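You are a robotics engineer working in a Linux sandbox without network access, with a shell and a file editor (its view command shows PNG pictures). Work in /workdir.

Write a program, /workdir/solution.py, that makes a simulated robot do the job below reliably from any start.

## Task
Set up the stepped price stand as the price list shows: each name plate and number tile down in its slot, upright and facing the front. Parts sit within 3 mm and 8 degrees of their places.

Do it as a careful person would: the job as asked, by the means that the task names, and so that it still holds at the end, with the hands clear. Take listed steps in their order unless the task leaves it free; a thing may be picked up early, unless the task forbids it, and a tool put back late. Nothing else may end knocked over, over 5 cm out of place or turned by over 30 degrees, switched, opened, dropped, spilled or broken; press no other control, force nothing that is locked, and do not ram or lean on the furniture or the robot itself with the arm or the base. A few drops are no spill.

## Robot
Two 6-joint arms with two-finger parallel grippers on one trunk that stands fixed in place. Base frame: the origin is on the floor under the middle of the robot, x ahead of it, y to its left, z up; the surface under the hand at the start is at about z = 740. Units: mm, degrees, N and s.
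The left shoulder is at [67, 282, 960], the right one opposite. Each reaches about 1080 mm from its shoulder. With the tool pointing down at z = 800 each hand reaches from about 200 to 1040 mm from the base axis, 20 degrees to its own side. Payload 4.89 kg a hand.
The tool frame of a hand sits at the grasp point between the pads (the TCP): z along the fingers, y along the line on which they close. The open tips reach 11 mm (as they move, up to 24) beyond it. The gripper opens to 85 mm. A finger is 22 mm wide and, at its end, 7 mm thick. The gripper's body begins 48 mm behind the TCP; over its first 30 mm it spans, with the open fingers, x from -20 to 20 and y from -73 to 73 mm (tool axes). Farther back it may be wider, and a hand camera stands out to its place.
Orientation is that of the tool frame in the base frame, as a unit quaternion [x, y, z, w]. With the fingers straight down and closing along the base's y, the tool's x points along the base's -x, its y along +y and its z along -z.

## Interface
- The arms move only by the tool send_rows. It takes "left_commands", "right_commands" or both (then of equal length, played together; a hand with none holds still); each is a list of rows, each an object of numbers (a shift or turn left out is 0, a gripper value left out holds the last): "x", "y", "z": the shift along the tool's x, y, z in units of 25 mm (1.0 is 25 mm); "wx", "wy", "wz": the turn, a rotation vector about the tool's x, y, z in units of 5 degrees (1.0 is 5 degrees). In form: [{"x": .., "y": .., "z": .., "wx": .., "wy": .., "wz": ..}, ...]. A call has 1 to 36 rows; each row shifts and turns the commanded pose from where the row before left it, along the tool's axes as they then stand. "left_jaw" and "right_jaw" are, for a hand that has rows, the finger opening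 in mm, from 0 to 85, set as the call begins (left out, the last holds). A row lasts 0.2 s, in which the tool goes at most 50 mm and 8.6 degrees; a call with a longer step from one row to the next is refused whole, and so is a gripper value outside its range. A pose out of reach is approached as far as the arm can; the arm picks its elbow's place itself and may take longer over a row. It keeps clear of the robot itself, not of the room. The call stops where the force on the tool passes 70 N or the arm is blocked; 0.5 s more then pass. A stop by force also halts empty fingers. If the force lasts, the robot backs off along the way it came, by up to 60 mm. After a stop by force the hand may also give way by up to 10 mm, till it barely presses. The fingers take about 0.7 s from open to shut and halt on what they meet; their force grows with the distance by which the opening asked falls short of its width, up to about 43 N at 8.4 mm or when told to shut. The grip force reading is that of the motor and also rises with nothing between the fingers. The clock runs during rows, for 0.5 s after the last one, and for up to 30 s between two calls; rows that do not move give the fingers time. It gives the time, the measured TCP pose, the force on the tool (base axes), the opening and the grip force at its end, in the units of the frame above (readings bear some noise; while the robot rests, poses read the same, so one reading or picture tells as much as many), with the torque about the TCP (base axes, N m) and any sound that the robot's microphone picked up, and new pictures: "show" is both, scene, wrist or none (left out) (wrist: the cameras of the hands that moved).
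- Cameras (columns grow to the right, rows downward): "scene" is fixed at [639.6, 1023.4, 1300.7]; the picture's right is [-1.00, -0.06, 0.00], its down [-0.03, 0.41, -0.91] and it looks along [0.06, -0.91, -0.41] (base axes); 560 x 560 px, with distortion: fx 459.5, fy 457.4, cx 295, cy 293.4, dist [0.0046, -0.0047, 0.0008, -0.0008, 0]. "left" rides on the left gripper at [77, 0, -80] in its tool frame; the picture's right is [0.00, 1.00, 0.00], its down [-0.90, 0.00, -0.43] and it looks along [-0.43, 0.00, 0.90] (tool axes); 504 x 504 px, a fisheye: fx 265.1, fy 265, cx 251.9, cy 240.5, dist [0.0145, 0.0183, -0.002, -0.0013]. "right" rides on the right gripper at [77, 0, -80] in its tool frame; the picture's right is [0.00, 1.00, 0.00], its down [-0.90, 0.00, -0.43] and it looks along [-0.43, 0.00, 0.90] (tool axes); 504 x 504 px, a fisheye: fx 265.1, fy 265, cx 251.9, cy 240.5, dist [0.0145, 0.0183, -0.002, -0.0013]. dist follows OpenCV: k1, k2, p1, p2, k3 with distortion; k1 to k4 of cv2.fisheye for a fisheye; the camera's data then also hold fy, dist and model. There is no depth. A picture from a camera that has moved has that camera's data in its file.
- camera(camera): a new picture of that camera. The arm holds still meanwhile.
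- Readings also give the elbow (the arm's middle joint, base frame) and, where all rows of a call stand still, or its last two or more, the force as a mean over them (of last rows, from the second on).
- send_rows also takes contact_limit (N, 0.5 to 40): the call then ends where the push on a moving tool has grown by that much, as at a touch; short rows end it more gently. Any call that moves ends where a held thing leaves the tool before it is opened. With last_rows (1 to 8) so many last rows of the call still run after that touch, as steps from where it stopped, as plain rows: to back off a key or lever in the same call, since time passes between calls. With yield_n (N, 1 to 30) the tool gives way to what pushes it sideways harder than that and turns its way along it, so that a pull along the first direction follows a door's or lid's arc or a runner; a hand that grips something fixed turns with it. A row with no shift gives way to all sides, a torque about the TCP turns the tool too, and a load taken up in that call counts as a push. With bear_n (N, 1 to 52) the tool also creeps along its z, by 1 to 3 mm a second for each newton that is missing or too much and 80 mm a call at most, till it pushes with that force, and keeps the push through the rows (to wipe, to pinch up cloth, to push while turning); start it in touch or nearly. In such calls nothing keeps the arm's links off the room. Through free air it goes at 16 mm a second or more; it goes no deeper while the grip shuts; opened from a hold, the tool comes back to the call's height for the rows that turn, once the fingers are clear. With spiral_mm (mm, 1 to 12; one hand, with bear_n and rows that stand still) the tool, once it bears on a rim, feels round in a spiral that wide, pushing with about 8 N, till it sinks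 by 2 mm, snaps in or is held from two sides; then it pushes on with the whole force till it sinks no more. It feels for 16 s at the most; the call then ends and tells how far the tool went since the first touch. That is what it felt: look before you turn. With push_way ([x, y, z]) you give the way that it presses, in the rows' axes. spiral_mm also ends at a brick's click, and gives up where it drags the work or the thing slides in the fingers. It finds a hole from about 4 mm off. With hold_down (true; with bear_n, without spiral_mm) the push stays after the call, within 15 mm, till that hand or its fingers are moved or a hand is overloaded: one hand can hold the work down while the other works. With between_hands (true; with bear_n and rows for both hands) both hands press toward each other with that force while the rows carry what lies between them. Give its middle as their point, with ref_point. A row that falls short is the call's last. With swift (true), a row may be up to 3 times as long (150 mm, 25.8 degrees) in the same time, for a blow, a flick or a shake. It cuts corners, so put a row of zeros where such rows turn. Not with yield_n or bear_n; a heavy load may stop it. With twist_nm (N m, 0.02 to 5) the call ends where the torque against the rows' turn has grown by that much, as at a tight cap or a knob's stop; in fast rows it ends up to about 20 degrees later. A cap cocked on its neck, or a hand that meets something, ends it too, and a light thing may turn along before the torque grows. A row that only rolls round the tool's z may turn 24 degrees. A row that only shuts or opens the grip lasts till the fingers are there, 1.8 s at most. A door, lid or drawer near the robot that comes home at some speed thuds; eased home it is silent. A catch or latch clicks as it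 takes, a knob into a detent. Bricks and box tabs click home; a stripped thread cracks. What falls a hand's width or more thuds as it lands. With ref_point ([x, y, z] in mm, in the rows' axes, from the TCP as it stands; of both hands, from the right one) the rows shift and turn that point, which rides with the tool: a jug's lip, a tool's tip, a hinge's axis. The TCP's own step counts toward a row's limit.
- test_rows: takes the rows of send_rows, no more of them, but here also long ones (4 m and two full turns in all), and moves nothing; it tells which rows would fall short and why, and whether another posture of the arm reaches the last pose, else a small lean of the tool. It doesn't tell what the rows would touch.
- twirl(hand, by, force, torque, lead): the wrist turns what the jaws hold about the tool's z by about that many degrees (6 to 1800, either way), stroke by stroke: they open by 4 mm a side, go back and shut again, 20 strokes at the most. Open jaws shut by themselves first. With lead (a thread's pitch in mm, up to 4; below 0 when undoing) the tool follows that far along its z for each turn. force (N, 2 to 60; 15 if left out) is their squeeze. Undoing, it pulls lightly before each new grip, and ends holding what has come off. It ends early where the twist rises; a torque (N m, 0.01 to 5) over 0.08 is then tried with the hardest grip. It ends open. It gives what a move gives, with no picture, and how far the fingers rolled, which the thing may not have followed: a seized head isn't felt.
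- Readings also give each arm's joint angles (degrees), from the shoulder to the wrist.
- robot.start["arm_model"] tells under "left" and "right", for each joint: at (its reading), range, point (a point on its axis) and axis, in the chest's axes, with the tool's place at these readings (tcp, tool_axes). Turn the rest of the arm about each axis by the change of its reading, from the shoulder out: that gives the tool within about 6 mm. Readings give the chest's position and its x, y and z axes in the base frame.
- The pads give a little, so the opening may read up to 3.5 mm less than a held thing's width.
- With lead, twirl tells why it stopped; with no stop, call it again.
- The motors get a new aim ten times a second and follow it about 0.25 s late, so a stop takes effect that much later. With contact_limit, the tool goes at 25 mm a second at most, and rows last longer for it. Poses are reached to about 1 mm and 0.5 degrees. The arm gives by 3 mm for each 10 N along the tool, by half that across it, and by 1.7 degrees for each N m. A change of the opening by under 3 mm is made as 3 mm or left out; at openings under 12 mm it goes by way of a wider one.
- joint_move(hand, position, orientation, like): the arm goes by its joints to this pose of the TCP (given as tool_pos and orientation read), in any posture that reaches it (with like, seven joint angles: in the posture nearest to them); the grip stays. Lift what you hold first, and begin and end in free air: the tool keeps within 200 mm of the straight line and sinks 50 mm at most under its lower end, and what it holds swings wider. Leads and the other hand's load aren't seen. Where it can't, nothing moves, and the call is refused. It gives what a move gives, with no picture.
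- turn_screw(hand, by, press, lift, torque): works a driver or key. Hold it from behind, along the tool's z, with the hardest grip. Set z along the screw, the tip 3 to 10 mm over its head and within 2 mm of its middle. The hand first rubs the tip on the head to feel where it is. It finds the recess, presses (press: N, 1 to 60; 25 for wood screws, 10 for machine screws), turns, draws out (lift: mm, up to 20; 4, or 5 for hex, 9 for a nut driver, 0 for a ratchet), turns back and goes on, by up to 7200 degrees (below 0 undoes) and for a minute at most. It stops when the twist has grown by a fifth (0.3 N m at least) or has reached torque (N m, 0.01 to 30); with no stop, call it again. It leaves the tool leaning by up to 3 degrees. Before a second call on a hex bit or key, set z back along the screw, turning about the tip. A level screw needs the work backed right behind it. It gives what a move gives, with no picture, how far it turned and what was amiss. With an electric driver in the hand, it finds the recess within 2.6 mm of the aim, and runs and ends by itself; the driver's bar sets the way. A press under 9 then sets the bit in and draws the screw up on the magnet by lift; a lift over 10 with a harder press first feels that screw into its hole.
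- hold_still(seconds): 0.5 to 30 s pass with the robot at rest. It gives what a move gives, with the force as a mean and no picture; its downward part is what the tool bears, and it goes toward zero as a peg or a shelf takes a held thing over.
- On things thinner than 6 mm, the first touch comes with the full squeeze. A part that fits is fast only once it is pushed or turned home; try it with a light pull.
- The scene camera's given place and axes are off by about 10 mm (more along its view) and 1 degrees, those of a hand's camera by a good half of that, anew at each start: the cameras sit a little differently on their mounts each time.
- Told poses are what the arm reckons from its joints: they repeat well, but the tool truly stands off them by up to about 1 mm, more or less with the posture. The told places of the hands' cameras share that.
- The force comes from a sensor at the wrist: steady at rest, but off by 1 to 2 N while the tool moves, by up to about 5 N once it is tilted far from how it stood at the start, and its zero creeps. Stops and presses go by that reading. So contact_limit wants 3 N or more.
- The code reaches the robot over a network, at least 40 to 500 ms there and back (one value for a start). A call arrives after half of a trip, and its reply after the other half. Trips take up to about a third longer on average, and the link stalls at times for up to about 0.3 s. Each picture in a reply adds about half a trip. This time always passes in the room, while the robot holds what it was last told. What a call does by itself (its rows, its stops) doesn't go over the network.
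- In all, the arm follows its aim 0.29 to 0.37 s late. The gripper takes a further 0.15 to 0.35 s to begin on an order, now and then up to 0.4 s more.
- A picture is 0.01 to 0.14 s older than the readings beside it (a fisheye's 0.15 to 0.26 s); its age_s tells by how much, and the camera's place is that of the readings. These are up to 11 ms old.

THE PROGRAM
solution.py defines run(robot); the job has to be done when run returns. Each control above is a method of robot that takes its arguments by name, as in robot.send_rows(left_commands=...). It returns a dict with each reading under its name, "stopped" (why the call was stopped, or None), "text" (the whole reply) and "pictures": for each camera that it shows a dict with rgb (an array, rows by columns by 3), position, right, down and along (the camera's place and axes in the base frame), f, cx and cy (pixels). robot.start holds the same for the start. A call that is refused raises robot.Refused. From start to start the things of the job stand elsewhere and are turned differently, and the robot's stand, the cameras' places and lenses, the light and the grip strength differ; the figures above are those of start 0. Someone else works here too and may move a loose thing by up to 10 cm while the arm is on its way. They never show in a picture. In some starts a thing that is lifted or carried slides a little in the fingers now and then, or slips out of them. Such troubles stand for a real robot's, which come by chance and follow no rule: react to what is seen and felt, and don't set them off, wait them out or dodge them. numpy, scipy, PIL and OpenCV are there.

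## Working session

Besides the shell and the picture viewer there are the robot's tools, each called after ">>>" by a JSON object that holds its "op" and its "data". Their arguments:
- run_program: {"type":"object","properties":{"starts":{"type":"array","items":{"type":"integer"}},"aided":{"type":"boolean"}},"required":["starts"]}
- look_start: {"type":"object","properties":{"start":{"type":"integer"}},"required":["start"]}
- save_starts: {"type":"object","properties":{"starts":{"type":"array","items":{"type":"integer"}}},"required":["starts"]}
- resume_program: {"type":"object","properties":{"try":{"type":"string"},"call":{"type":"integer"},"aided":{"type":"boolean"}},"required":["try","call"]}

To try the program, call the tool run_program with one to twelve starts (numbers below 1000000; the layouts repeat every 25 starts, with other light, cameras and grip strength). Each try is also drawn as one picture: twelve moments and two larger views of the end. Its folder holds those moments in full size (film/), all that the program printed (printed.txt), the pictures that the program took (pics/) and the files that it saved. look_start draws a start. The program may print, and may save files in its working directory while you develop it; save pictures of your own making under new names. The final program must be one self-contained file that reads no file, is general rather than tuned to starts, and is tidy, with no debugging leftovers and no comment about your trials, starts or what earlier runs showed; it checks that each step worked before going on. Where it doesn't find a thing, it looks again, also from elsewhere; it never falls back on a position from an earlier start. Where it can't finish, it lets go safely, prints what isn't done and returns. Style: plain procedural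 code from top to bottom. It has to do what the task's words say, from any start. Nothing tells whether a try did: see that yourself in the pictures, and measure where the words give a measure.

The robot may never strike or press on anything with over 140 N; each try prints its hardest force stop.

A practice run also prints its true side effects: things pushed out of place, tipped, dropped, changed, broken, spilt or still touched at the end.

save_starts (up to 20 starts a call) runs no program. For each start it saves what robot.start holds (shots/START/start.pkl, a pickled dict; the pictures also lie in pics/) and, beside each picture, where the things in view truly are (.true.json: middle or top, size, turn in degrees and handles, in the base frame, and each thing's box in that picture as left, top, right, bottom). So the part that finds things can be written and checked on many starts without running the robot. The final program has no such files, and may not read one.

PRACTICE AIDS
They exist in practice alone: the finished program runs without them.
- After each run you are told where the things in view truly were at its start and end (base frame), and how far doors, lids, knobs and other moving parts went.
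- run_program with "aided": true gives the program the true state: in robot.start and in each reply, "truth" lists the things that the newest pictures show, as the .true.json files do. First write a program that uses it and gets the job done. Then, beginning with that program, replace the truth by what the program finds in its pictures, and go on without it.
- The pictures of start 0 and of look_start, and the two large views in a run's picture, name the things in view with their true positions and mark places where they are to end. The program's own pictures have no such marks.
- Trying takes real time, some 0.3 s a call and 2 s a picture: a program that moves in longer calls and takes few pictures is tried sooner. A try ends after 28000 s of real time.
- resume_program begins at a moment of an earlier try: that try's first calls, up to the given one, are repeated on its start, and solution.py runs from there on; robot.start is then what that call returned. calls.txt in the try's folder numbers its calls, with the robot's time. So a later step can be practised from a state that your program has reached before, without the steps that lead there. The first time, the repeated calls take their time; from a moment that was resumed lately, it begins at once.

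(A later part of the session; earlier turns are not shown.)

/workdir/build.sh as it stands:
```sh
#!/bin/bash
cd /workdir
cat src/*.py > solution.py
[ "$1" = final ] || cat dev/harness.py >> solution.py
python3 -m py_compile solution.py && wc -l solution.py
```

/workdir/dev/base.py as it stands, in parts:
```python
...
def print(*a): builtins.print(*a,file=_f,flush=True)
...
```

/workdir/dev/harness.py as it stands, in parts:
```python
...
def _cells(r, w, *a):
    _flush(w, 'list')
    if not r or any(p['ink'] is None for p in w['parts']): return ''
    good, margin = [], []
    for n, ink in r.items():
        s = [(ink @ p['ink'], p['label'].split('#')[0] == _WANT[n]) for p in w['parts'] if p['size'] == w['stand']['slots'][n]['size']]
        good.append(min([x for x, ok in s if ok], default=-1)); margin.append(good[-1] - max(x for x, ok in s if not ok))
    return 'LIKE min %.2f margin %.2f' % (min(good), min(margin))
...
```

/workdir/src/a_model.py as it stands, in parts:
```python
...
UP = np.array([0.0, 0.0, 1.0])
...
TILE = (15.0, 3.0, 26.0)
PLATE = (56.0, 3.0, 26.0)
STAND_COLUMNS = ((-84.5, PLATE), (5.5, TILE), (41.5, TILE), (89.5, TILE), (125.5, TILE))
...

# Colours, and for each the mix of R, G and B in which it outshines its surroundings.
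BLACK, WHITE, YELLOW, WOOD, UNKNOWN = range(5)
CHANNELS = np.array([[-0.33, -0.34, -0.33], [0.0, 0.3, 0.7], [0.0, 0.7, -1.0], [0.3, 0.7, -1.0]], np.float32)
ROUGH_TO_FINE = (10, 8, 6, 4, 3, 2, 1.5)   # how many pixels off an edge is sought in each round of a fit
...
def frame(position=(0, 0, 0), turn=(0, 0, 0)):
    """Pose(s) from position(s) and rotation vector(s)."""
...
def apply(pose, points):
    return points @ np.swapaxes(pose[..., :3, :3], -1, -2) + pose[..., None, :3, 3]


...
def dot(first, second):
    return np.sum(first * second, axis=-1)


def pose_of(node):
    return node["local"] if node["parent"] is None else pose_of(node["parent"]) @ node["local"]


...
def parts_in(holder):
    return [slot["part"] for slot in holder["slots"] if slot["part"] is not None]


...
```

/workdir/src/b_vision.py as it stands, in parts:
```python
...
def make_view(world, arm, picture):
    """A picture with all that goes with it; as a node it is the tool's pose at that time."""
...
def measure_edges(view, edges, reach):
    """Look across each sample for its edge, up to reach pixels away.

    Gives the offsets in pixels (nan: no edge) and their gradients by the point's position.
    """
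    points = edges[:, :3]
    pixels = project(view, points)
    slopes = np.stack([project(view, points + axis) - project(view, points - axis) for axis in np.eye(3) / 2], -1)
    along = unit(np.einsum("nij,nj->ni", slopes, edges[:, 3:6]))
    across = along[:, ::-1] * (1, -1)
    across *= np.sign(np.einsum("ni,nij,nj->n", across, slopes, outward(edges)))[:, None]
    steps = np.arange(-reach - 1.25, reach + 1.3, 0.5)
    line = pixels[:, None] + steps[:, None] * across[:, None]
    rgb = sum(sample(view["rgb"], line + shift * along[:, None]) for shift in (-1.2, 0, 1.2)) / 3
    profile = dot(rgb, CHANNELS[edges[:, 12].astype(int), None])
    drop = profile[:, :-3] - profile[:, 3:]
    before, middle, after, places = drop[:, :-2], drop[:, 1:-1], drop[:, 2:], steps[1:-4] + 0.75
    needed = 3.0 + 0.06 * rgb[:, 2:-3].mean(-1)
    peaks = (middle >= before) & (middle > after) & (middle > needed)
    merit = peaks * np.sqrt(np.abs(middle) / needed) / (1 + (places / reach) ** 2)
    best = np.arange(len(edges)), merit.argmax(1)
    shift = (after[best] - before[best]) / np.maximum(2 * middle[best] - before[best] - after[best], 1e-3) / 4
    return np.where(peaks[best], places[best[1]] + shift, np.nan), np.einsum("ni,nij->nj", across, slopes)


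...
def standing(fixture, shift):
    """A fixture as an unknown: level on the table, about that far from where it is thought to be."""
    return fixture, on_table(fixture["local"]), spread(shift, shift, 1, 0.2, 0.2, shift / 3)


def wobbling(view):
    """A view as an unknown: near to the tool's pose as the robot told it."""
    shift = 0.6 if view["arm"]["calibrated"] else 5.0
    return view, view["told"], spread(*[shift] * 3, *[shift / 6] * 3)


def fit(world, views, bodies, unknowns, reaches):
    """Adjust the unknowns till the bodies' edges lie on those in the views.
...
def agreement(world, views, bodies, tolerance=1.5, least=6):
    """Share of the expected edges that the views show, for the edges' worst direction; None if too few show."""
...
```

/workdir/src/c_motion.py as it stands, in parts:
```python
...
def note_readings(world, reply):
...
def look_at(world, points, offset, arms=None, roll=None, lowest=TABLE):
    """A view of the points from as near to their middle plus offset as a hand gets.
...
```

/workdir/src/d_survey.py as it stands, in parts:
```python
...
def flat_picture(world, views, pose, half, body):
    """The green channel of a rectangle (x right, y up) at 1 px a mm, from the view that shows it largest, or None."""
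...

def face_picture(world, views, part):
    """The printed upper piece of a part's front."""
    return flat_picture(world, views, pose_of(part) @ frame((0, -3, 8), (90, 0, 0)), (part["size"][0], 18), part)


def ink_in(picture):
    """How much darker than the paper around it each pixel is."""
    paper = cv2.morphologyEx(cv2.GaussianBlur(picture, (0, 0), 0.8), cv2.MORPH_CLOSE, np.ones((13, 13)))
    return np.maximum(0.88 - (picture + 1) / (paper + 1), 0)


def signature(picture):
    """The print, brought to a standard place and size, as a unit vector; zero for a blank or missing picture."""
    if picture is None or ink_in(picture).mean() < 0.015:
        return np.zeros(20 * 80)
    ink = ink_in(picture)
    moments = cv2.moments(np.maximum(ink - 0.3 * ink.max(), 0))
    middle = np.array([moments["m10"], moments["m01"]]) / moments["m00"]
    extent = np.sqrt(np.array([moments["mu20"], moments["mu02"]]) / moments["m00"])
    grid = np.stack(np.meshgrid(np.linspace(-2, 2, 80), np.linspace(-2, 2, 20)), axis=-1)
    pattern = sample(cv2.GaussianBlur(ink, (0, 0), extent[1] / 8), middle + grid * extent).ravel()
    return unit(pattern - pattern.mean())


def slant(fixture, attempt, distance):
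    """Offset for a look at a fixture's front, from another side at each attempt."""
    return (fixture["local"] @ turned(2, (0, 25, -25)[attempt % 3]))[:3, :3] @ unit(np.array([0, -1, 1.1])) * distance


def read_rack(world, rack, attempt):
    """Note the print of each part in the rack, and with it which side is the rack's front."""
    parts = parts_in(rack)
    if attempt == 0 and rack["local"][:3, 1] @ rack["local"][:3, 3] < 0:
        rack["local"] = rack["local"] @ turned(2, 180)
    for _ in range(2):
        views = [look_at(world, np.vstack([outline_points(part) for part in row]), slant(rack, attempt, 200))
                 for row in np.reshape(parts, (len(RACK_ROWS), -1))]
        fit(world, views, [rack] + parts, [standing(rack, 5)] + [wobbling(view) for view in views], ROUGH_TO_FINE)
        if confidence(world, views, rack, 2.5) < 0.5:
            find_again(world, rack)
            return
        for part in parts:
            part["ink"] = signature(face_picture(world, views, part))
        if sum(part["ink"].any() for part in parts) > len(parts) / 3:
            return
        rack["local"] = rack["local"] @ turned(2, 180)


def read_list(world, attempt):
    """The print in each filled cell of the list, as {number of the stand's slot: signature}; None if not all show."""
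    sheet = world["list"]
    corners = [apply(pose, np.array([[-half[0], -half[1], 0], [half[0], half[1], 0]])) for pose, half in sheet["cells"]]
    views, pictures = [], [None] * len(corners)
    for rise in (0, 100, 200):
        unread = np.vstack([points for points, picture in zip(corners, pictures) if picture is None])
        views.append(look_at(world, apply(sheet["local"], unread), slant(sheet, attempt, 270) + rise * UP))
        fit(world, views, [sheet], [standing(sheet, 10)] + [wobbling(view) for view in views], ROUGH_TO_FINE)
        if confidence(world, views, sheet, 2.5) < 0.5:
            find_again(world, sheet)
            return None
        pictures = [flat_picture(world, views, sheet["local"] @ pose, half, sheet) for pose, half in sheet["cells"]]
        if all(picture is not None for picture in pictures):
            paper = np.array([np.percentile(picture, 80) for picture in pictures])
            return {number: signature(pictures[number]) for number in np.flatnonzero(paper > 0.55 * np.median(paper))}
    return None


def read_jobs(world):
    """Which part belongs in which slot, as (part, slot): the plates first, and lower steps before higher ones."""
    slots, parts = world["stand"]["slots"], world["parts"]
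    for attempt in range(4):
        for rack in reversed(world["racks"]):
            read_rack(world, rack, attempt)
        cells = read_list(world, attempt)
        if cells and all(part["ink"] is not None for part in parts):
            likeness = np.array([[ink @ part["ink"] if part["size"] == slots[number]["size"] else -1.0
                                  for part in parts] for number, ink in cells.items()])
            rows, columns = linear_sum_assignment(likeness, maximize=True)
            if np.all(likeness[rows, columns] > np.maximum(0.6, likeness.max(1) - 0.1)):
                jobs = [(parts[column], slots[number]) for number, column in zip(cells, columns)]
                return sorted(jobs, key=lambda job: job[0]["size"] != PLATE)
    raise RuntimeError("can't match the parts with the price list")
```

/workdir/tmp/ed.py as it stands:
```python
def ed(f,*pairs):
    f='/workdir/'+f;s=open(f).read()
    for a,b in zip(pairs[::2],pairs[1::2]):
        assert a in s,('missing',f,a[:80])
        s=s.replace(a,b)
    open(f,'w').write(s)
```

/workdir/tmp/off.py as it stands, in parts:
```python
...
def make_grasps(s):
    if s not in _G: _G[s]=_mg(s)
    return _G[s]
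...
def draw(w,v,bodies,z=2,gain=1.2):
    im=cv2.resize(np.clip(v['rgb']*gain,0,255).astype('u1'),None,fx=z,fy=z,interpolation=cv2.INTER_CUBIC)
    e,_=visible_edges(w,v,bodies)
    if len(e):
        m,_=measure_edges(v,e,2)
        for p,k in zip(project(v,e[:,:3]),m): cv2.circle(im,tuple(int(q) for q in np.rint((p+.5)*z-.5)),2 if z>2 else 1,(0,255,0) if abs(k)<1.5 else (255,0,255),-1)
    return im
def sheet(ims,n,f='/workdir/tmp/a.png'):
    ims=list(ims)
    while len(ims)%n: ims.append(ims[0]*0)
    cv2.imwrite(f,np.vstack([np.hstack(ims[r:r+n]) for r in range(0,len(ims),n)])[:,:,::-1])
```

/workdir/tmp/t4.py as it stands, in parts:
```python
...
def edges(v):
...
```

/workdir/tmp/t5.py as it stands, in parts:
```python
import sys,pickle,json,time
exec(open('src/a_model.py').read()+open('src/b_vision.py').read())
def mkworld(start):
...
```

>>> {"op": "run_program", "data": {"starts": [9,18,0], "aided": true}}

```text
start 9: the program ran to its end; ended at 270 s after 97 calls; force stops 0; side effects: none; picture: runs/010_start9/film.png
truly, at the start (base frame, mm): stepped price stand middle [868.0, 53.0, 809.0], turned 143.0 degrees; kilo name plate middle [884.0, 369.0, 772.0], turned -138.0 degrees; number six tile middle [665.0, -129.0, 772.0], turned -137.0 degrees; number four tile middle [526.0, -136.0, 772.0], turned -137.0 degrees; number nine tile middle [548.0, -238.0, 772.0], turned -137.0 degrees; number zero tile middle [542.0, 3.0, 772.0], turned -137.0 degrees; takeaway name plate middle [1104.0, 324.0, 772.0], turned -138.0 degrees; number one tile middle [426.0, -106.0, 772.0], turned -137.0 degrees; number nine tile middle [509.0, -274.0, 772.0], turned -137.0 degrees; number five tile middle [487.0, -172.0, 772.0],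 turned -137.0 degrees; number zero tile middle [504.0, -33.0, 772.0], turned -137.0 degrees; burger name plate middle [944.0, 302.0, 772.0], turned -138.0 degrees; number one tile middle [387.0, -142.0, 772.0], turned -137.0 degrees; number three tile middle [565.0, -99.0, 772.0], turned -137.0 degrees; number eight tile middle [587.0, -201.0, 772.0], turned -137.0 degrees; number zero tile middle [465.0, -70.0, 772.0], turned -137.0 degrees
truly, at the end (base frame, mm): stepped price stand middle [868.0, 53.0, 809.0], turned 143.0 degrees; kilo name plate middle [884.0, 369.0, 772.0], turned -138.0 degrees; number six tile middle [665.0, -129.0, 772.0], turned -137.0 degrees; number four tile middle [526.0, -136.0, 772.0], turned -137.0 degrees; number nine tile middle [548.0, -238.0, 772.0], turned -137.0 degrees; number zero tile middle [542.0, 3.0, 772.0], turned -137.0 degrees; takeaway name plate middle [1104.0, 324.0, 772.0], turned -138.0 degrees; number one tile middle [426.0, -106.0, 772.0], turned -137.0 degrees; number nine tile middle [509.0, -274.0, 772.0], turned -137.0 degrees; number five tile middle [487.0, -172.0, 772.0], turned -137.0 degrees; number zero tile middle [504.0, -33.0, 772.0], turned -137.0 degrees; burger name plate middle [944.0, 302.0, 772.0], turned -138.0 degrees; number one tile middle [387.0, -142.0, 772.0], turned -137.0 degrees; number three tile middle [565.0, -99.0, 772.0], turned -137.0 degrees; number eight tile middle [587.0, -201.0, 772.0], turned -137.0 degrees; number zero tile middle [465.0, -70.0, 772.0], turned -137.0 degrees
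EXC ine 1295, in run
    jobs = read_jobs(world)
  File "solution.py", line 1333, in g
    try: r = f(*a, **k)
             ~^^^^^^^^^
  File "solution.py", line 964, in read_jobs
    raise RuntimeError("can't match the parts with the price list")
RuntimeError: can't match the parts with the price list

start 18: the program ran to its end; ended at 285 s after 100 calls; force stops 0; side effects: none; picture: runs/010_start18/film.png
truly, at the start (base frame, mm): stepped price stand middle [576.0, 520.0, 809.0], turned -165.0 degrees; kilo name plate middle [395.0, 767.0, 772.0], turned -96.0 degrees; number six tile middle [587.0, 298.0, 772.0], turned -82.0 degrees; number four tile middle [512.0, 181.0, 772.0], turned -82.0 degrees; number nine tile middle [609.0, 141.0, 772.0], turned -82.0 degrees; number zero tile middle [409.0, 273.0, 772.0], turned -82.0 degrees; takeaway name plate middle [587.0, 881.0, 772.0], turned -96.0 degrees; number one tile middle [431.0, 116.0, 772.0], turned -82.0 degrees; number nine tile middle [616.0, 88.0, 772.0], turned -82.0 degrees; number five tile middle [520.0, 128.0, 772.0], turned -82.0 degrees; number zero tile middle [416.0, 221.0, 772.0], turned -82.0 degrees; burger name plate middle [484.0, 757.0, 772.0], turned -96.0 degrees; number one tile middle [438.0, 63.0, 772.0], turned -82.0 degrees; number three tile middle [505.0, 233.0, 772.0], turned -82.0 degrees; number eight tile middle [602.0, 193.0, 772.0], turned -82.0 degrees; number zero tile middle [423.0, 168.0, 772.0], turned -82.0 degrees
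truly, at the end (base frame, mm): stepped price stand middle [576.0, 520.0, 809.0], turned -165.0 degrees; kilo name plate middle [395.0, 767.0, 772.0], turned -96.0 degrees; number six tile middle [587.0, 298.0, 772.0], turned -82.0 degrees; number four tile middle [512.0, 181.0, 772.0], turned -82.0 degrees; number nine tile middle [609.0, 141.0, 772.0], turned -82.0 degrees; number zero tile middle [409.0, 273.0, 772.0], turned -82.0 degrees; takeaway name plate middle [587.0, 881.0, 772.0], turned -96.0 degrees; number one tile middle [431.0, 116.0, 772.0], turned -82.0 degrees; number nine tile middle [616.0, 88.0, 772.0], turned -82.0 degrees; number five tile middle [520.0, 128.0, 772.0], turned -82.0 degrees; number zero tile middle [416.0, 221.0, 772.0], turned -82.0 degrees; burger name plate middle [484.0, 757.0, 772.0], turned -96.0 degrees; number one tile middle [438.0, 63.0, 772.0], turned -82.0 degrees; number three tile middle [505.0, 233.0, 772.0], turned -82.0 degrees; number eight tile middle [602.0, 193.0, 772.0], turned -82.0 degrees; number zero tile middle [423.0, 168.0, 772.0], turned -82.0 degrees
EXC ine 1295, in run
    jobs = read_jobs(world)
  File "solution.py", line 1333, in g
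    try: r = f(*a, **k)
             ~^^^^^^^^^
  File "solution.py", line 964, in read_jobs
    raise RuntimeError("can't match the parts with the price list")
RuntimeError: can't match the parts with the price list

start 0: the program ran to its end; ended at 267 s after 98 calls; force stops 0; side effects: none; picture: runs/010_start0/film.png
truly, at the start (base frame, mm): stepped price stand middle [739.0, 109.0, 809.0], turned -136.0 degrees; kilo name plate middle [842.0, 347.0, 772.0], turned -133.0 degrees; number six tile middle [657.0, -108.0, 772.0], turned -131.0 degrees; number four tile middle [520.0, -128.0, 772.0], turned -131.0 degrees; number nine tile middle [553.0, -227.0, 772.0], turned -131.0 degrees; number zero tile middle [522.0, 11.0, 772.0], turned -131.0 degrees; takeaway name plate middle [1065.0, 324.0, 772.0], turned -133.0 degrees; number one tile middle [417.0, -109.0, 772.0], turned -131.0 degrees; number nine tile middle [518.0, -267.0, 772.0], turned -131.0 degrees; number five tile middle [485.0, -168.0, 772.0], turned -131.0 degrees; number zero tile middle [487.0, -29.0, 772.0], turned -131.0 degrees; burger name plate middle [908.0, 286.0, 772.0], turned -133.0 degrees; number one tile middle [382.0, -148.0, 772.0], turned -131.0 degrees; number three tile middle [555.0, -88.0, 772.0], turned -131.0 degrees; number eight tile middle [587.0, -188.0, 772.0], turned -131.0 degrees; number zero tile middle [452.0, -69.0, 772.0], turned -131.0 degrees
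truly, at the end (base frame, mm): stepped price stand middle [739.0, 109.0, 809.0], turned -136.0 degrees; kilo name plate middle [842.0, 347.0, 772.0], turned -133.0 degrees; number six tile middle [657.0, -108.0, 772.0], turned -131.0 degrees; number four tile middle [520.0, -128.0, 772.0], turned -131.0 degrees; number nine tile middle [553.0, -227.0, 772.0], turned -131.0 degrees; number zero tile middle [522.0, 11.0, 772.0], turned -131.0 degrees; takeaway name plate middle [1065.0, 324.0, 772.0], turned -133.0 degrees; number one tile middle [417.0, -109.0, 772.0], turned -131.0 degrees; number nine tile middle [518.0, -267.0, 772.0], turned -131.0 degrees; number five tile middle [485.0, -168.0, 772.0], turned -131.0 degrees; number zero tile middle [487.0, -29.0, 772.0], turned -131.0 degrees; burger name plate middle [908.0, 286.0, 772.0], turned -133.0 degrees; number one tile middle [382.0, -148.0, 772.0], turned -131.0 degrees; number three tile middle [555.0, -88.0, 772.0], turned -131.0 degrees; number eight tile middle [587.0, -188.0, 772.0], turned -131.0 degrees; number zero tile middle [452.0, -69.0, 772.0], turned -131.0 degrees
EXC ine 1295, in run
    jobs = read_jobs(world)
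  File "solution.py", line 1333, in g
    try: r = f(*a, **k)
             ~^^^^^^^^^
  File "solution.py", line 964, in read_jobs
    raise RuntimeError("can't match the parts with the price list")
RuntimeError: can't match the parts with the price list
```

```bash
cd /workdir; for s in 9 18 0; do grep -h 'read_list =\|2.50 ' runs/010_start$s/log.txt | sed 's/t=.*//; s/< confidence//; s/\[view[^]]*\]//' | tr -s ' ' | cut -c1-100 | head -12 | tr '\n' ';'; echo; done; grep -A8 '> read_list  0' runs/010_start0/log.txt | cut -c1-150
```

```text
 plate rack 2.50 = 0.67 ; tile rack 2.50 = 0.60 ; price list 2.50 = 0.95 ; price list 2.50 = 0.95 ; < read_list = dict19 LIKE min 0.02 margin -0.32 ; plate rack 2.50 = 0.81 ; tile rack 2.50 = 0.46 ; price list 2.50 = 0.95 ; price list 2.50 = 0.96 ; < read_list = dict19 LIKE min 0.04 margin -0.21 ; plate rack 2.50 = 0.69 ; tile rack 2.50 = 0.42 ;
 plate rack 2.50 = 0.62 ; tile rack 2.50 = 0.55 ; price list 2.50 = 0.95 ; price list 2.50 = 0.95 ; < read_list = dict19 LIKE min 0.05 margin -0.27 ; plate rack 2.50 = 0.83 ; tile rack 2.50 = 0.56 ; price list 2.50 = 0.95 ; price list 2.50 = 0.95 ; < read_list = dict19 LIKE min 0.07 margin -0.53 ; plate rack 2.50 = 0.77 ; tile rack 2.50 = 0.51 ;
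 plate rack 2.50 = 0.69 ; tile rack 2.50 = 0.46 ; price list 2.50 = 0.95 ; < read_list = dict19 ; plate rack 2.50 = 0.78 ; tile rack 2.50 = 0.41 ; price list 2.50 = 0.95 ; price list 2.50 = 0.95 ; < read_list = dict19 ; plate rack 2.50 = 0.68 ; tile rack 2.50 = 0.41 ; price list 2.50 = 0.95 ;
  > read_list  0 
    < look_at  arr(40, 3) [-137.91  117.49  200.19]  = view41 left stray [-4. -0. -7.] lean 31 t=126 cpu=0.2
    < confidence  [view41] price list 2.50  = 0.95  t=126 cpu=0.0
  < read_list = dict19  t=126 cpu=0.3
  > read_rack  plate rack 1 
    < look_at  arr(152, 3) [-128.     40.51  148.24]  = view43 left stray [-4. -1. -5.] lean 22 t=134 cpu=0.2
    < look_at  arr(152, 3) [-128.     40.51  148.24]  = view45 left stray [-4.  1. -5.] lean 19 t=137 cpu=0.2
    < look_at  arr(152, 3) [-128.     40.51  148.24]  = view47 left stray [-4. -0. -5.] lean 21 t=141 cpu=0.2
    < confidence  [view43,view45,view47] plate rack 2.50  = 0.78  t=141 cpu=0.0
```

```bash
cd /workdir; cat >> tmp/off.py <<'E'
def load(run,tag='end'):
    w,x=pickle.load(open(f'/workdir/runs/{run}/snap_{tag}.pkl','rb'));w['grasps']={s:make_grasps(s) for s in (TILE,PLATE)}
    return w,x
def calls(run): return pickle.load(open(f'/workdir/runs/{run}/calls.pkl','rb'))
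def viewof(w,C,n):
    r=C[n][2]
    for a in w['arms']: a['part']=None
    note_readings(w,r);h=list(r['pictures'])[0];v=make_view(w,w['arms'][h=='right'],r['pictures'][h]);v['n']=n;return v
E
cat > tmp/t11.py <<'E'
exec(open('tmp/off.py').read())
run='010_start0'
w,_=load(run);C=calls(run)
N=[n for n,c in enumerate(C) if n and c[2].get('pictures')][11:18];print(N)
V=[viewof(w,C,n) for n in N]
pics=[]
for rack,vs in ((w['racks'][1],V[:3]),(w['racks'][0],V[3:6])):
    fit(w,vs,[rack]+parts_in(rack),[standing(rack,5)]+[wobbling(v) for v in vs],ROUGH_TO_FINE)
    print(agreement(w,vs,[rack],2.5),agreement(w,vs,parts_in(rack),2.5))
    pics.append([face_picture(w,vs,p) for p in parts_in(rack)])
li=w['list'];vs=V[6:];fit(w,vs,[li],[standing(li,5)]+[wobbling(v) for v in vs],ROUGH_TO_FINE)
c=[flat_picture(w,vs,li['local']@p,h,li) for p,h in li['cells']];pics+=[c[:10],c[10:]]
can=np.zeros((420,672,3),'u1');y=0
for row in pics:
    x=0
    for p in row:
        if p is None: print('none');continue
        h,wd=p.shape;can[y:y+h,x:x+wd]=p[...,None];can[y+50:y+50+h,x:x+wd]=(ink_in(p)*300).clip(0,255)[...,None];x+=wd+2
    y+=102
cv2.imwrite('tmp/a.png',np.vstack([cv2.resize(can,(2016,1000)),np.hstack([draw(w,v,[rack]+parts_in(rack)) for v in (V[3],V[5])])[:640]])[:,:,::-1])
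E
python3 tmp/t11.py
```

```text
[25, 27, 29, 31, 33, 35, 37]
0.6892857142857143 0.9889038598716018
0.4594117647058823 0.8673155737704917
none
none
none
none
none
none
none
```

View /workdir/tmp/a.png

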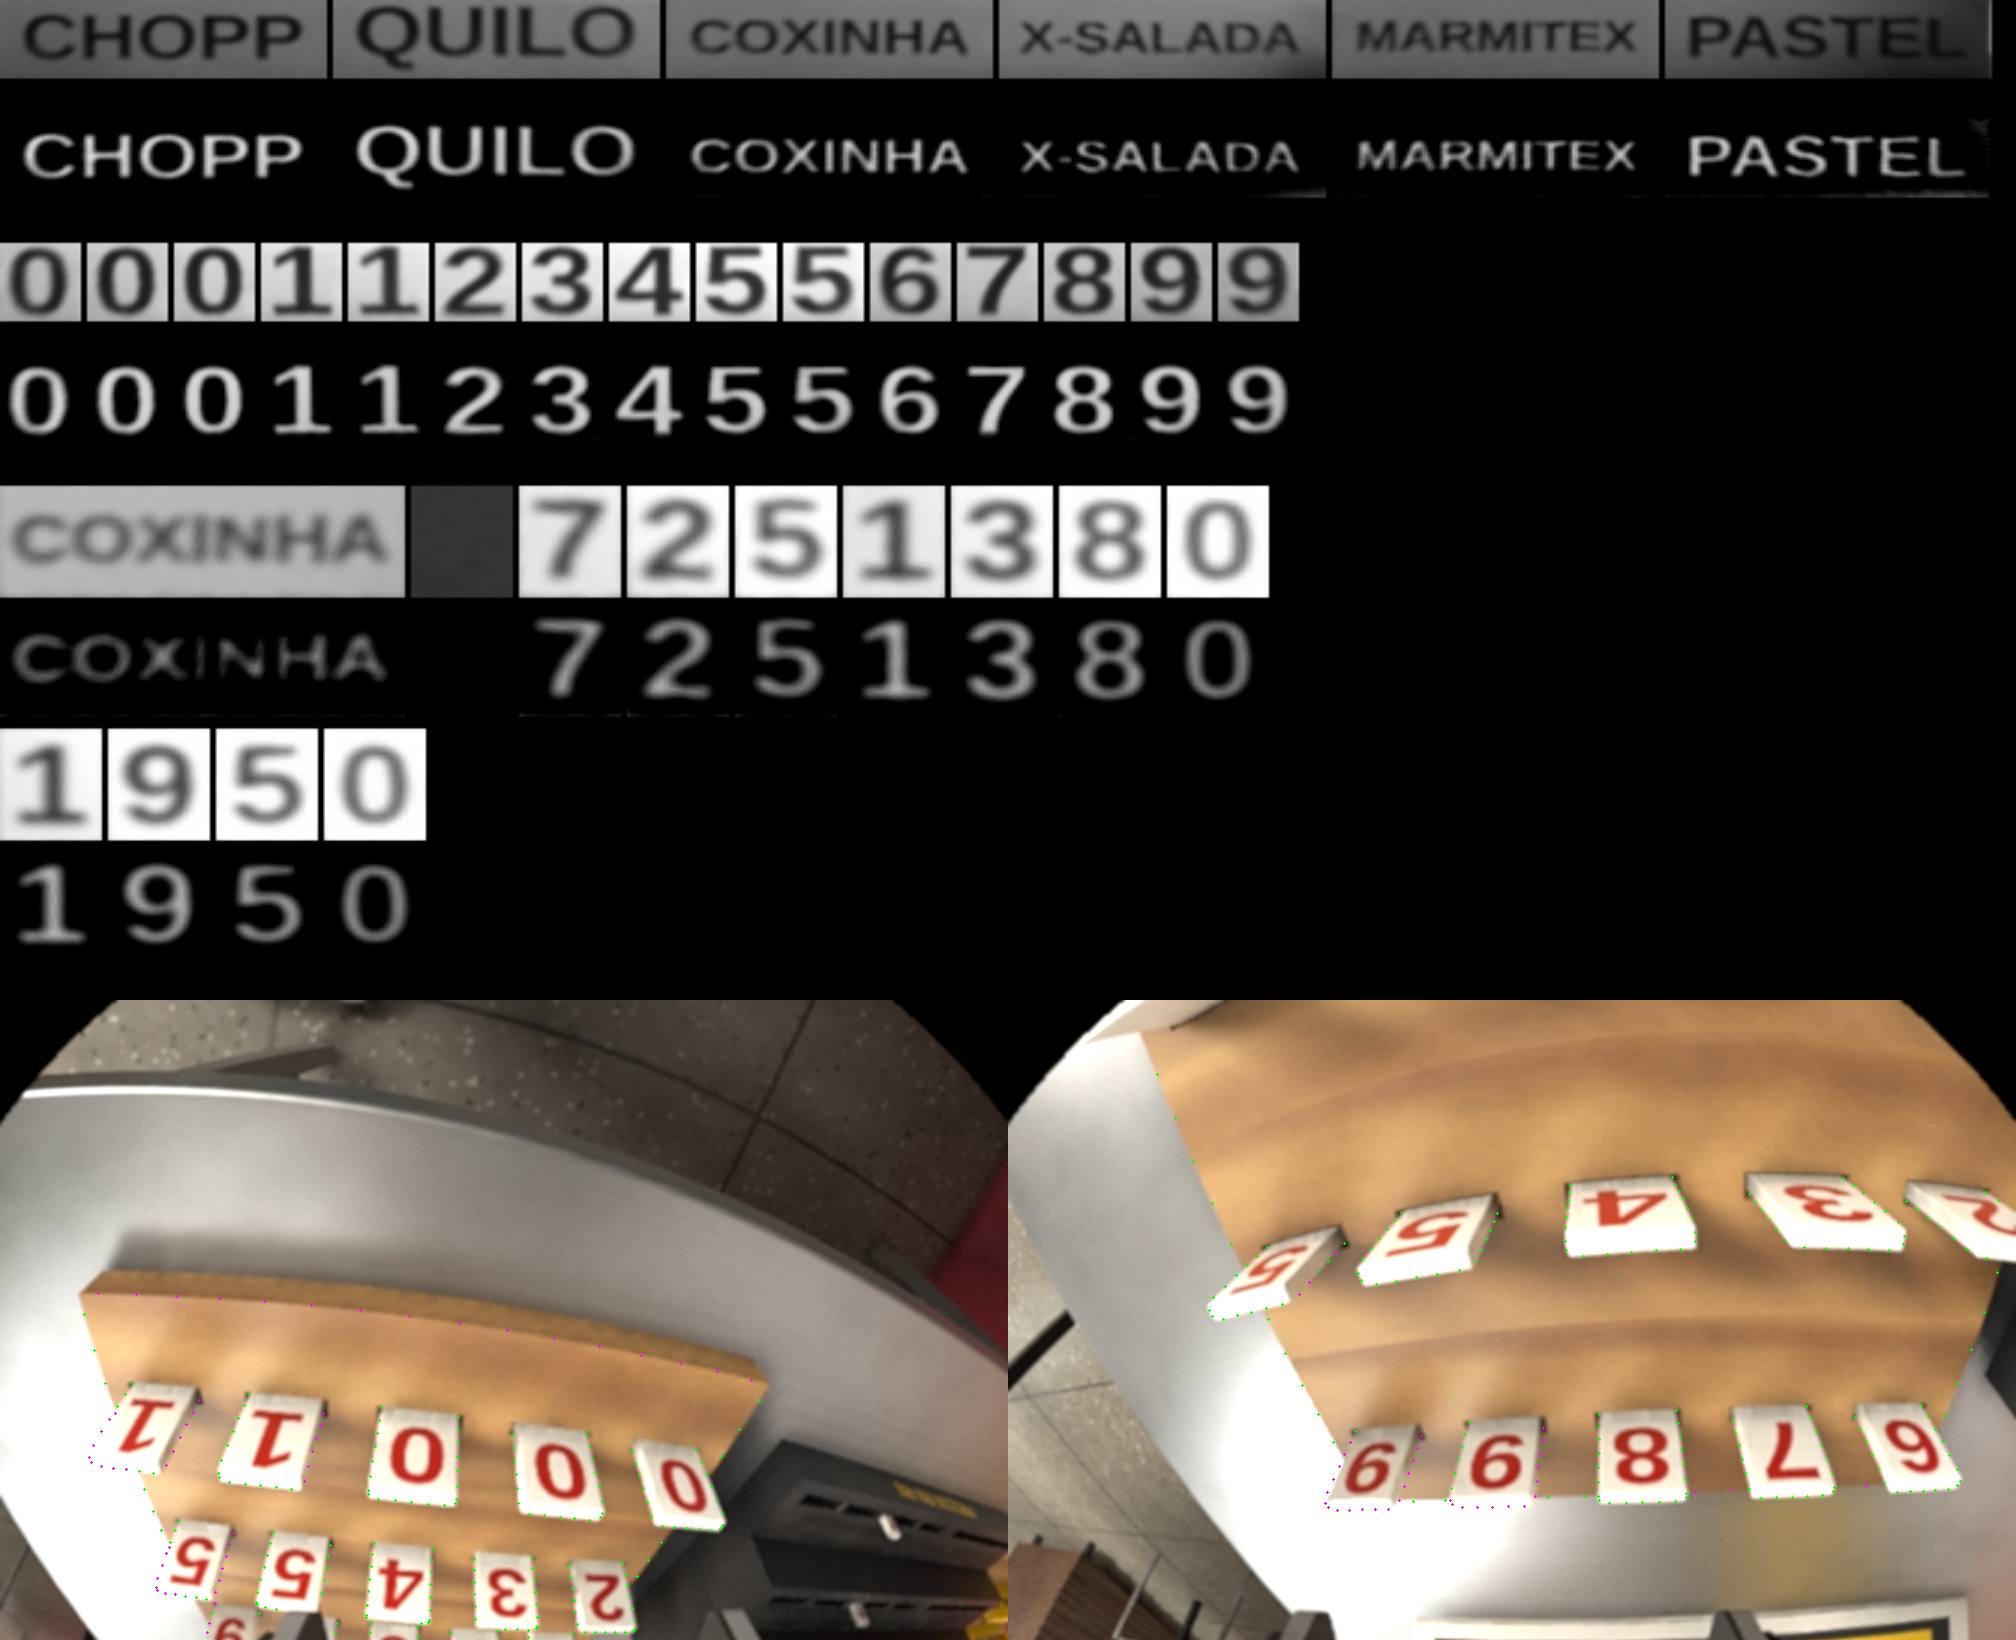

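```bash
cd /workdir; python3 - <<'E'
exec(open('tmp/ed.py').read())
s=open('src/d_survey.py').read()
i=s.index('def signature(');j=s.index('def slant(')
s=s[:i]+'''def is_printed(ink):
    return ink is not None and (ink > 0.2).mean() > 0.05


def likeness(ink, other, scales):
    """Best correlation of one print, shifted and enlarged by any of the scales, with another."""
    if not is_printed(ink) or not is_printed(other):
        return 0.0
    field = cv2.GaussianBlur(np.pad(other, 20), (0, 0), 0.7)
    patterns = [cv2.GaussianBlur(cv2.resize(ink, None, fx=scale, fy=scale), (0, 0), 0.9) for scale in scales]
    return max(cv2.matchTemplate(field, pattern, cv2.TM_CCOEFF_NORMED).max() for pattern in patterns)


'''+s[j:]
open('src/d_survey.py','w').write(s)
ed('src/d_survey.py',
'''def face_picture(world, views, part):
    """The printed upper piece of a part's front."""
    return flat_picture(world, views, pose_of(part) @ frame((0, -3, 8), (90, 0, 0)), (part["size"][0], 18), part)


''','',
'''def is_printed(''','''def ink_on(world, views, part):
    """The print on the upper piece of a part's front; None if no view shows it."""
    picture = flat_picture(world, views, pose_of(part) @ frame((0, -3, 8), (90, 0, 0)), (part["size"][0], 18), part)
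    return None if picture is None else ink_in(picture)


def is_printed(''',
"np.maximum(0.88 - (picture","np.maximum(0.96 - (picture",
"(ink > 0.2).mean() > 0.05","(ink > 0.15).mean() > 0.05",
"signature(face_picture(world, views, part))","ink_on(world, views, part)",
'part["ink"].any()','is_printed(part["ink"])',
"signature(pictures[number])","ink_in(pictures[number])",
'''    views, pictures = [], [None] * len(corners)
    for rise in (0, 100, 200):
        unread = np.vstack([points for points, picture in zip(corners, pictures) if picture is None])
        views.append(look_at(world, apply(sheet["local"], unread), slant(sheet, attempt, 270) + rise * UP))
''','''    views, unread = [], corners[::len(STAND_COLUMNS)]
    for rise in (0, 0, 70, 150):
        views.append(look_at(world, apply(sheet["local"], np.vstack(unread)), slant(sheet, attempt, 240) + rise * UP))
''',
'''        if all(picture is not None for picture in pictures):
''','''        unread = [points for points, picture in zip(corners, pictures) if picture is None]
        if not unread:
''',
'''        if cells and all(part["ink"] is not None for part in parts):
            likeness = np.array([[ink @ part["ink"] if part["size"] == slots[number]["size"] else -1.0
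                                  for part in parts] for number, ink in cells.items()])
            rows, columns = linear_sum_assignment(likeness, maximize=True)
            if np.all(likeness[rows, columns] > np.maximum(0.6, likeness.max(1) - 0.1)):
''','''        if cells:
            scales = np.arange(1.05, 1.45, 0.015)
            scores = np.array([[likeness(part["ink"], ink, scales) if part["size"] == slots[number]["size"] else -1.0
                                for part in parts] for number, ink in cells.items()])
            rows, columns = linear_sum_assignment(scores, maximize=True)
            if np.all(scores[rows, columns] > np.maximum(0.7, scores.max(1) - 0.1)):
''')
ed('src/a_model.py','''# Colours, and for each the mix of R, G and B in which it outshines its surroundings.''','''# Colours, and for each two mixes of R, G and B, in one of which it outshines its surroundings.''',
'''np.array([[-0.33, -0.34, -0.33], [0.0, 0.3, 0.7], [0.0, 0.7, -1.0], [0.3, 0.7, -1.0]], np.float32)''',
'''np.array([[(-0.33, -0.34, -0.33), (-0.7, 0.0, 0.0)], [(0.0, 0.3, 0.7), (-0.5, 0.0, 0.7)],
                     [(0.0, 0.7, -1.0), (0.0, 0.8, -0.6)], [(0.3, 0.7, -1.0), (0.4, 0.3, 0.0)]], np.float32)''')
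ed('src/b_vision.py','''    profile = dot(rgb, CHANNELS[edges[:, 12].astype(int), None])
    drop = profile[:, :-3] - profile[:, 3:]
''','''    drop = np.einsum("nsc,nmc->nsm", rgb[:, :-3] - rgb[:, 3:], CHANNELS[edges[:, 12].astype(int)]).max(-1)
''')
ed('dev/harness.py',"ink @ p['ink']","likeness(p['ink'], ink, np.arange(1.05, 1.45, 0.015))")
E
cat > tmp/t12.py <<'E'
exec(open('tmp/off.py').read())
W=['COXINHA',None,'7','2','5','X-SALADA','1','3','8','0','MARMITEX','1','9','5','0','QUILO','6','4','9','0']
for run in ('010_start9','010_start18'):
  w,_=load(run);C=calls(run)
  NN=[n for n,c in enumerate(C) if n and c[2].get('pictures')]
  V=[viewof(w,C,n) for n in NN[11:19]]
  for rack,vs in ((w['racks'][1],V[:3]),(w['racks'][0],V[3:6])):
    fit(w,vs,[rack]+parts_in(rack),[standing(rack,5)]+[wobbling(v) for v in vs],ROUGH_TO_FINE)
    print(agreement(w,vs,[rack],2.5),agreement(w,vs,parts_in(rack),2.5))
    for p in parts_in(rack): p['ink']=ink_on(w,vs,p)
  li=w['list'];vs=V[6:];fit(w,vs,[li],[standing(li,5)]+[wobbling(v) for v in vs],ROUGH_TO_FINE)
  t=time.time();o=[]
  for (p,h),n,s in zip(li['cells'],W,w['stand']['slots']):
    if not n: continue
    ink=ink_in(flat_picture(w,vs,li['local']@p,h,li))
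    sc=[(likeness(q['ink'],ink,np.arange(1.05,1.45,.015)),q['label'].split('#')[0]) for q in w['parts'] if q['size']==s['size']]
    o.append('%s %.2f/%.2f%s (%.2f)'%(n[:3],min(x for x,k in sc if k==n),*max((x,k[:2]) for x,k in sc if k!=n),(ink>.15).mean()))
  print(o,time.time()-t)
E
python3 tmp/t12.py
```

```text
0.6757512229210343 0.9945880752102919
0.9556159420289855 0.8736815754339119
['COX 0.98/0.58MA (0.22)', '7 0.99/0.682 (0.22)', '2 0.99/0.773 (0.30)', '5 0.99/0.886 (0.33)', 'X-S 0.98/0.62MA (0.17)', '1 0.99/0.714 (0.24)', '3 0.99/0.848 (0.30)', '8 0.99/0.876 (0.36)', '0 0.99/0.859 (0.33)', 'MAR 0.98/0.58PA (0.20)', '1 0.99/0.987 (0.24)', '9 0.99/0.840 (0.33)', '5 0.99/0.886 (0.32)', '0 0.99/0.859 (0.32)', 'QUI 0.98/0.47PA (0.29)', '6 0.99/0.885 (0.33)', '4 0.99/0.659 (0.28)', '9 0.99/0.840 (0.33)', '0 0.99/0.859 (0.33)'] 1.8569355010986328
0.9331550802139037 0.869
0.9229127134724857 0.8930199430199429Traceback (most recent call last):
  File "/workdir/tmp/t12.py", line 15, in <module>
    ink=ink_in(flat_picture(w,vs,li['local']@p,h,li))
  File "<string>", line 885, in ink_in
cv2.error: OpenCV(4.12.0) /io/opencv/modules/imgproc/src/smooth.dispatch.cpp:618: error: (-215:Assertion failed) !_src.empty() in function 'GaussianBlur'
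```

```bash
cd /workdir; python3 - <<'E'
exec(open('tmp/ed.py').read())
ed('src/d_survey.py','''    return max(cv2.matchTemplate(field, pattern, cv2.TM_CCOEFF_NORMED).max() for pattern in patterns)
''','''    best = max(cv2.matchTemplate(field, pattern, cv2.TM_CCORR).max() / norm(pattern) for pattern in patterns)
    return (best / norm(field)) ** 2
''','Best correlation of','Best squared correlation of')
E
sed -i "s/('010_start9','010_start18')/('010_start9',)/" tmp/t12.py; python3 tmp/t12.py; ./build.sh
```

```text
0.6757512229210343 0.9945880752102919
0.9556159420289855 0.8736815754339119
['COX 0.97/0.47MA (0.22)', '7 0.99/0.622 (0.22)', '2 0.99/0.743 (0.30)', '5 0.99/0.866 (0.33)', 'X-S 0.96/0.46CO (0.17)', '1 0.98/0.633 (0.24)', '3 0.99/0.828 (0.30)', '8 0.99/0.876 (0.36)', '0 0.99/0.849 (0.33)', 'MAR 0.97/0.45CO (0.20)', '1 0.98/0.633 (0.24)', '9 0.99/0.830 (0.33)', '5 0.98/0.866 (0.32)', '0 0.99/0.849 (0.32)', 'QUI 0.97/0.38PA (0.29)', '6 0.99/0.875 (0.33)', '4 0.99/0.579 (0.28)', '9 0.99/0.830 (0.33)', '0 0.99/0.849 (0.33)'] 1.6512458324432373
1417 solution.py
```

>>> {"op": "run_program", "data": {"starts": [9,18], "aided": true}}

```text
start 9: the program ran to its end; ended at 194 s after 63 calls; force stops 0; side effects: none; picture: runs/011_start9/film.png
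truly, at the start (base frame, mm): stepped price stand middle [868.0, 53.0, 809.0], turned 143.0 degrees; kilo name plate middle [884.0, 369.0, 772.0], turned -138.0 degrees; number six tile middle [665.0, -129.0, 772.0], turned -137.0 degrees; number four tile middle [526.0, -136.0, 772.0], turned -137.0 degrees; number nine tile middle [548.0, -238.0, 772.0], turned -137.0 degrees; number zero tile middle [542.0, 3.0, 772.0], turned -137.0 degrees; takeaway name plate middle [1104.0, 324.0, 772.0], turned -138.0 degrees; number one tile middle [426.0, -106.0, 772.0], turned -137.0 degrees; number nine tile middle [509.0, -274.0, 772.0], turned -137.0 degrees; number five tile middle [487.0, -172.0, 772.0], turned -137.0 degrees; number zero tile middle [504.0, -33.0, 772.0], turned -137.0 degrees; burger name plate middle [944.0, 302.0, 772.0], turned -138.0 degrees; number one tile middle [387.0, -142.0, 772.0], turned -137.0 degrees; number three tile middle [565.0, -99.0, 772.0], turned -137.0 degrees; number eight tile middle [587.0, -201.0, 772.0], turned -137.0 degrees; number zero tile middle [465.0, -70.0, 772.0], turned -137.0 degrees
truly, at the end (base frame, mm): stepped price stand middle [916.0, 32.0, 809.0], turned 143.0 degrees; kilo name plate middle [884.0, 369.0, 772.0], turned -138.0 degrees; number six tile middle [665.0, -129.0, 772.0], turned -137.0 degrees; number four tile middle [526.0, -136.0, 772.0], turned -137.0 degrees; number nine tile middle [548.0, -238.0, 772.0], turned -137.0 degrees; number zero tile middle [542.0, 3.0, 772.0], turned -137.0 degrees; takeaway name plate middle [1104.0, 324.0, 772.0], turned -138.0 degrees; number one tile middle [426.0, -106.0, 772.0], turned -137.0 degrees; number nine tile middle [509.0, -274.0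, 772.0], turned -137.0 degrees; number five tile middle [487.0, -172.0, 772.0], turned -137.0 degrees; number zero tile middle [504.0, -33.0, 772.0], turned -137.0 degrees; burger name plate middle [944.0, 302.0, 772.0], turned -138.0 degrees; number one tile middle [387.0, -142.0, 772.0], turned -137.0 degrees; number three tile middle [565.0, -99.0, 772.0], turned -137.0 degrees; number eight tile middle [587.0, -202.0, 772.0], turned -137.0 degrees; number zero tile middle [465.0, -70.0, 772.0], turned -137.0 degrees
EXC 
    set_part(world, part, slot)
    ~~~~~~~~^^^^^^^^^^^^^^^^^^^
  File "solution.py", line 1336, in g
    try: r = f(*a, **k)
             ~^^^^^^^^^
  File "solution.py", line 1277, in set_part
    raise RuntimeError("a part doesn't go into its slot")
RuntimeError: a part doesn't go into its slot

start 18: the program ran to its end; ended at 718 s after 276 calls; force stops 0; side effects: none; picture: runs/011_start18/film.png
truly, at the start (base frame, mm): stepped price stand middle [576.0, 520.0, 809.0], turned -165.0 degrees; kilo name plate middle [395.0, 767.0, 772.0], turned -96.0 degrees; number six tile middle [587.0, 298.0, 772.0], turned -82.0 degrees; number four tile middle [512.0, 181.0, 772.0], turned -82.0 degrees; number nine tile middle [609.0, 141.0, 772.0], turned -82.0 degrees; number zero tile middle [409.0, 273.0, 772.0], turned -82.0 degrees; takeaway name plate middle [587.0, 881.0, 772.0], turned -96.0 degrees; number one tile middle [431.0, 116.0, 772.0], turned -82.0 degrees; number nine tile middle [616.0, 88.0, 772.0], turned -82.0 degrees; number five tile middle [520.0, 128.0, 772.0], turned -82.0 degrees; number zero tile middle [416.0, 221.0, 772.0], turned -82.0 degrees; burger name plate middle [484.0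, 757.0, 772.0], turned -96.0 degrees; number one tile middle [438.0, 63.0, 772.0], turned -82.0 degrees; number three tile middle [505.0, 233.0, 772.0], turned -82.0 degrees; number eight tile middle [602.0, 193.0, 772.0], turned -82.0 degrees; number zero tile middle [423.0, 168.0, 772.0], turned -82.0 degrees
truly, at the end (base frame, mm): stepped price stand middle [576.0, 520.0, 809.0], turned -165.0 degrees; kilo name plate middle [673.0, 487.0, 874.0], turned -165.0 degrees; number six tile middle [586.0, 463.0, 874.0], turned -165.0 degrees; number four tile middle [551.0, 453.0, 874.0], turned -165.0 degrees; number nine tile middle [539.0, 497.0, 842.0], turned -165.0 degrees; number zero tile middle [446.0, 519.0, 810.0], turned -165.0 degrees; takeaway name plate middle [661.0, 530.0, 842.0], turned -165.0 degrees; number nine tile middle [504.0, 441.0, 874.0], turned -165.0 degrees; number five tile middle [493.0, 484.0, 842.0], turned -165.0 degrees; number zero tile middle [470.0, 432.0, 874.0], turned -165.0 degrees; burger name plate middle [649.0, 574.0, 810.0], turned -165.0 degrees; number one tile middle [562.0, 550.0, 810.0], turned -165.0 degrees; number three tile middle [527.0, 540.0, 810.0], turned -164.0 degrees; number eight tile middle [481.0, 528.0, 810.0], turned -165.0 degrees; number zero tile middle [458.0, 475.0, 842.0], turned -165.0 degrees; croquette name plate middle [638.0, 617.0, 778.0], turned -165.0 degrees
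```

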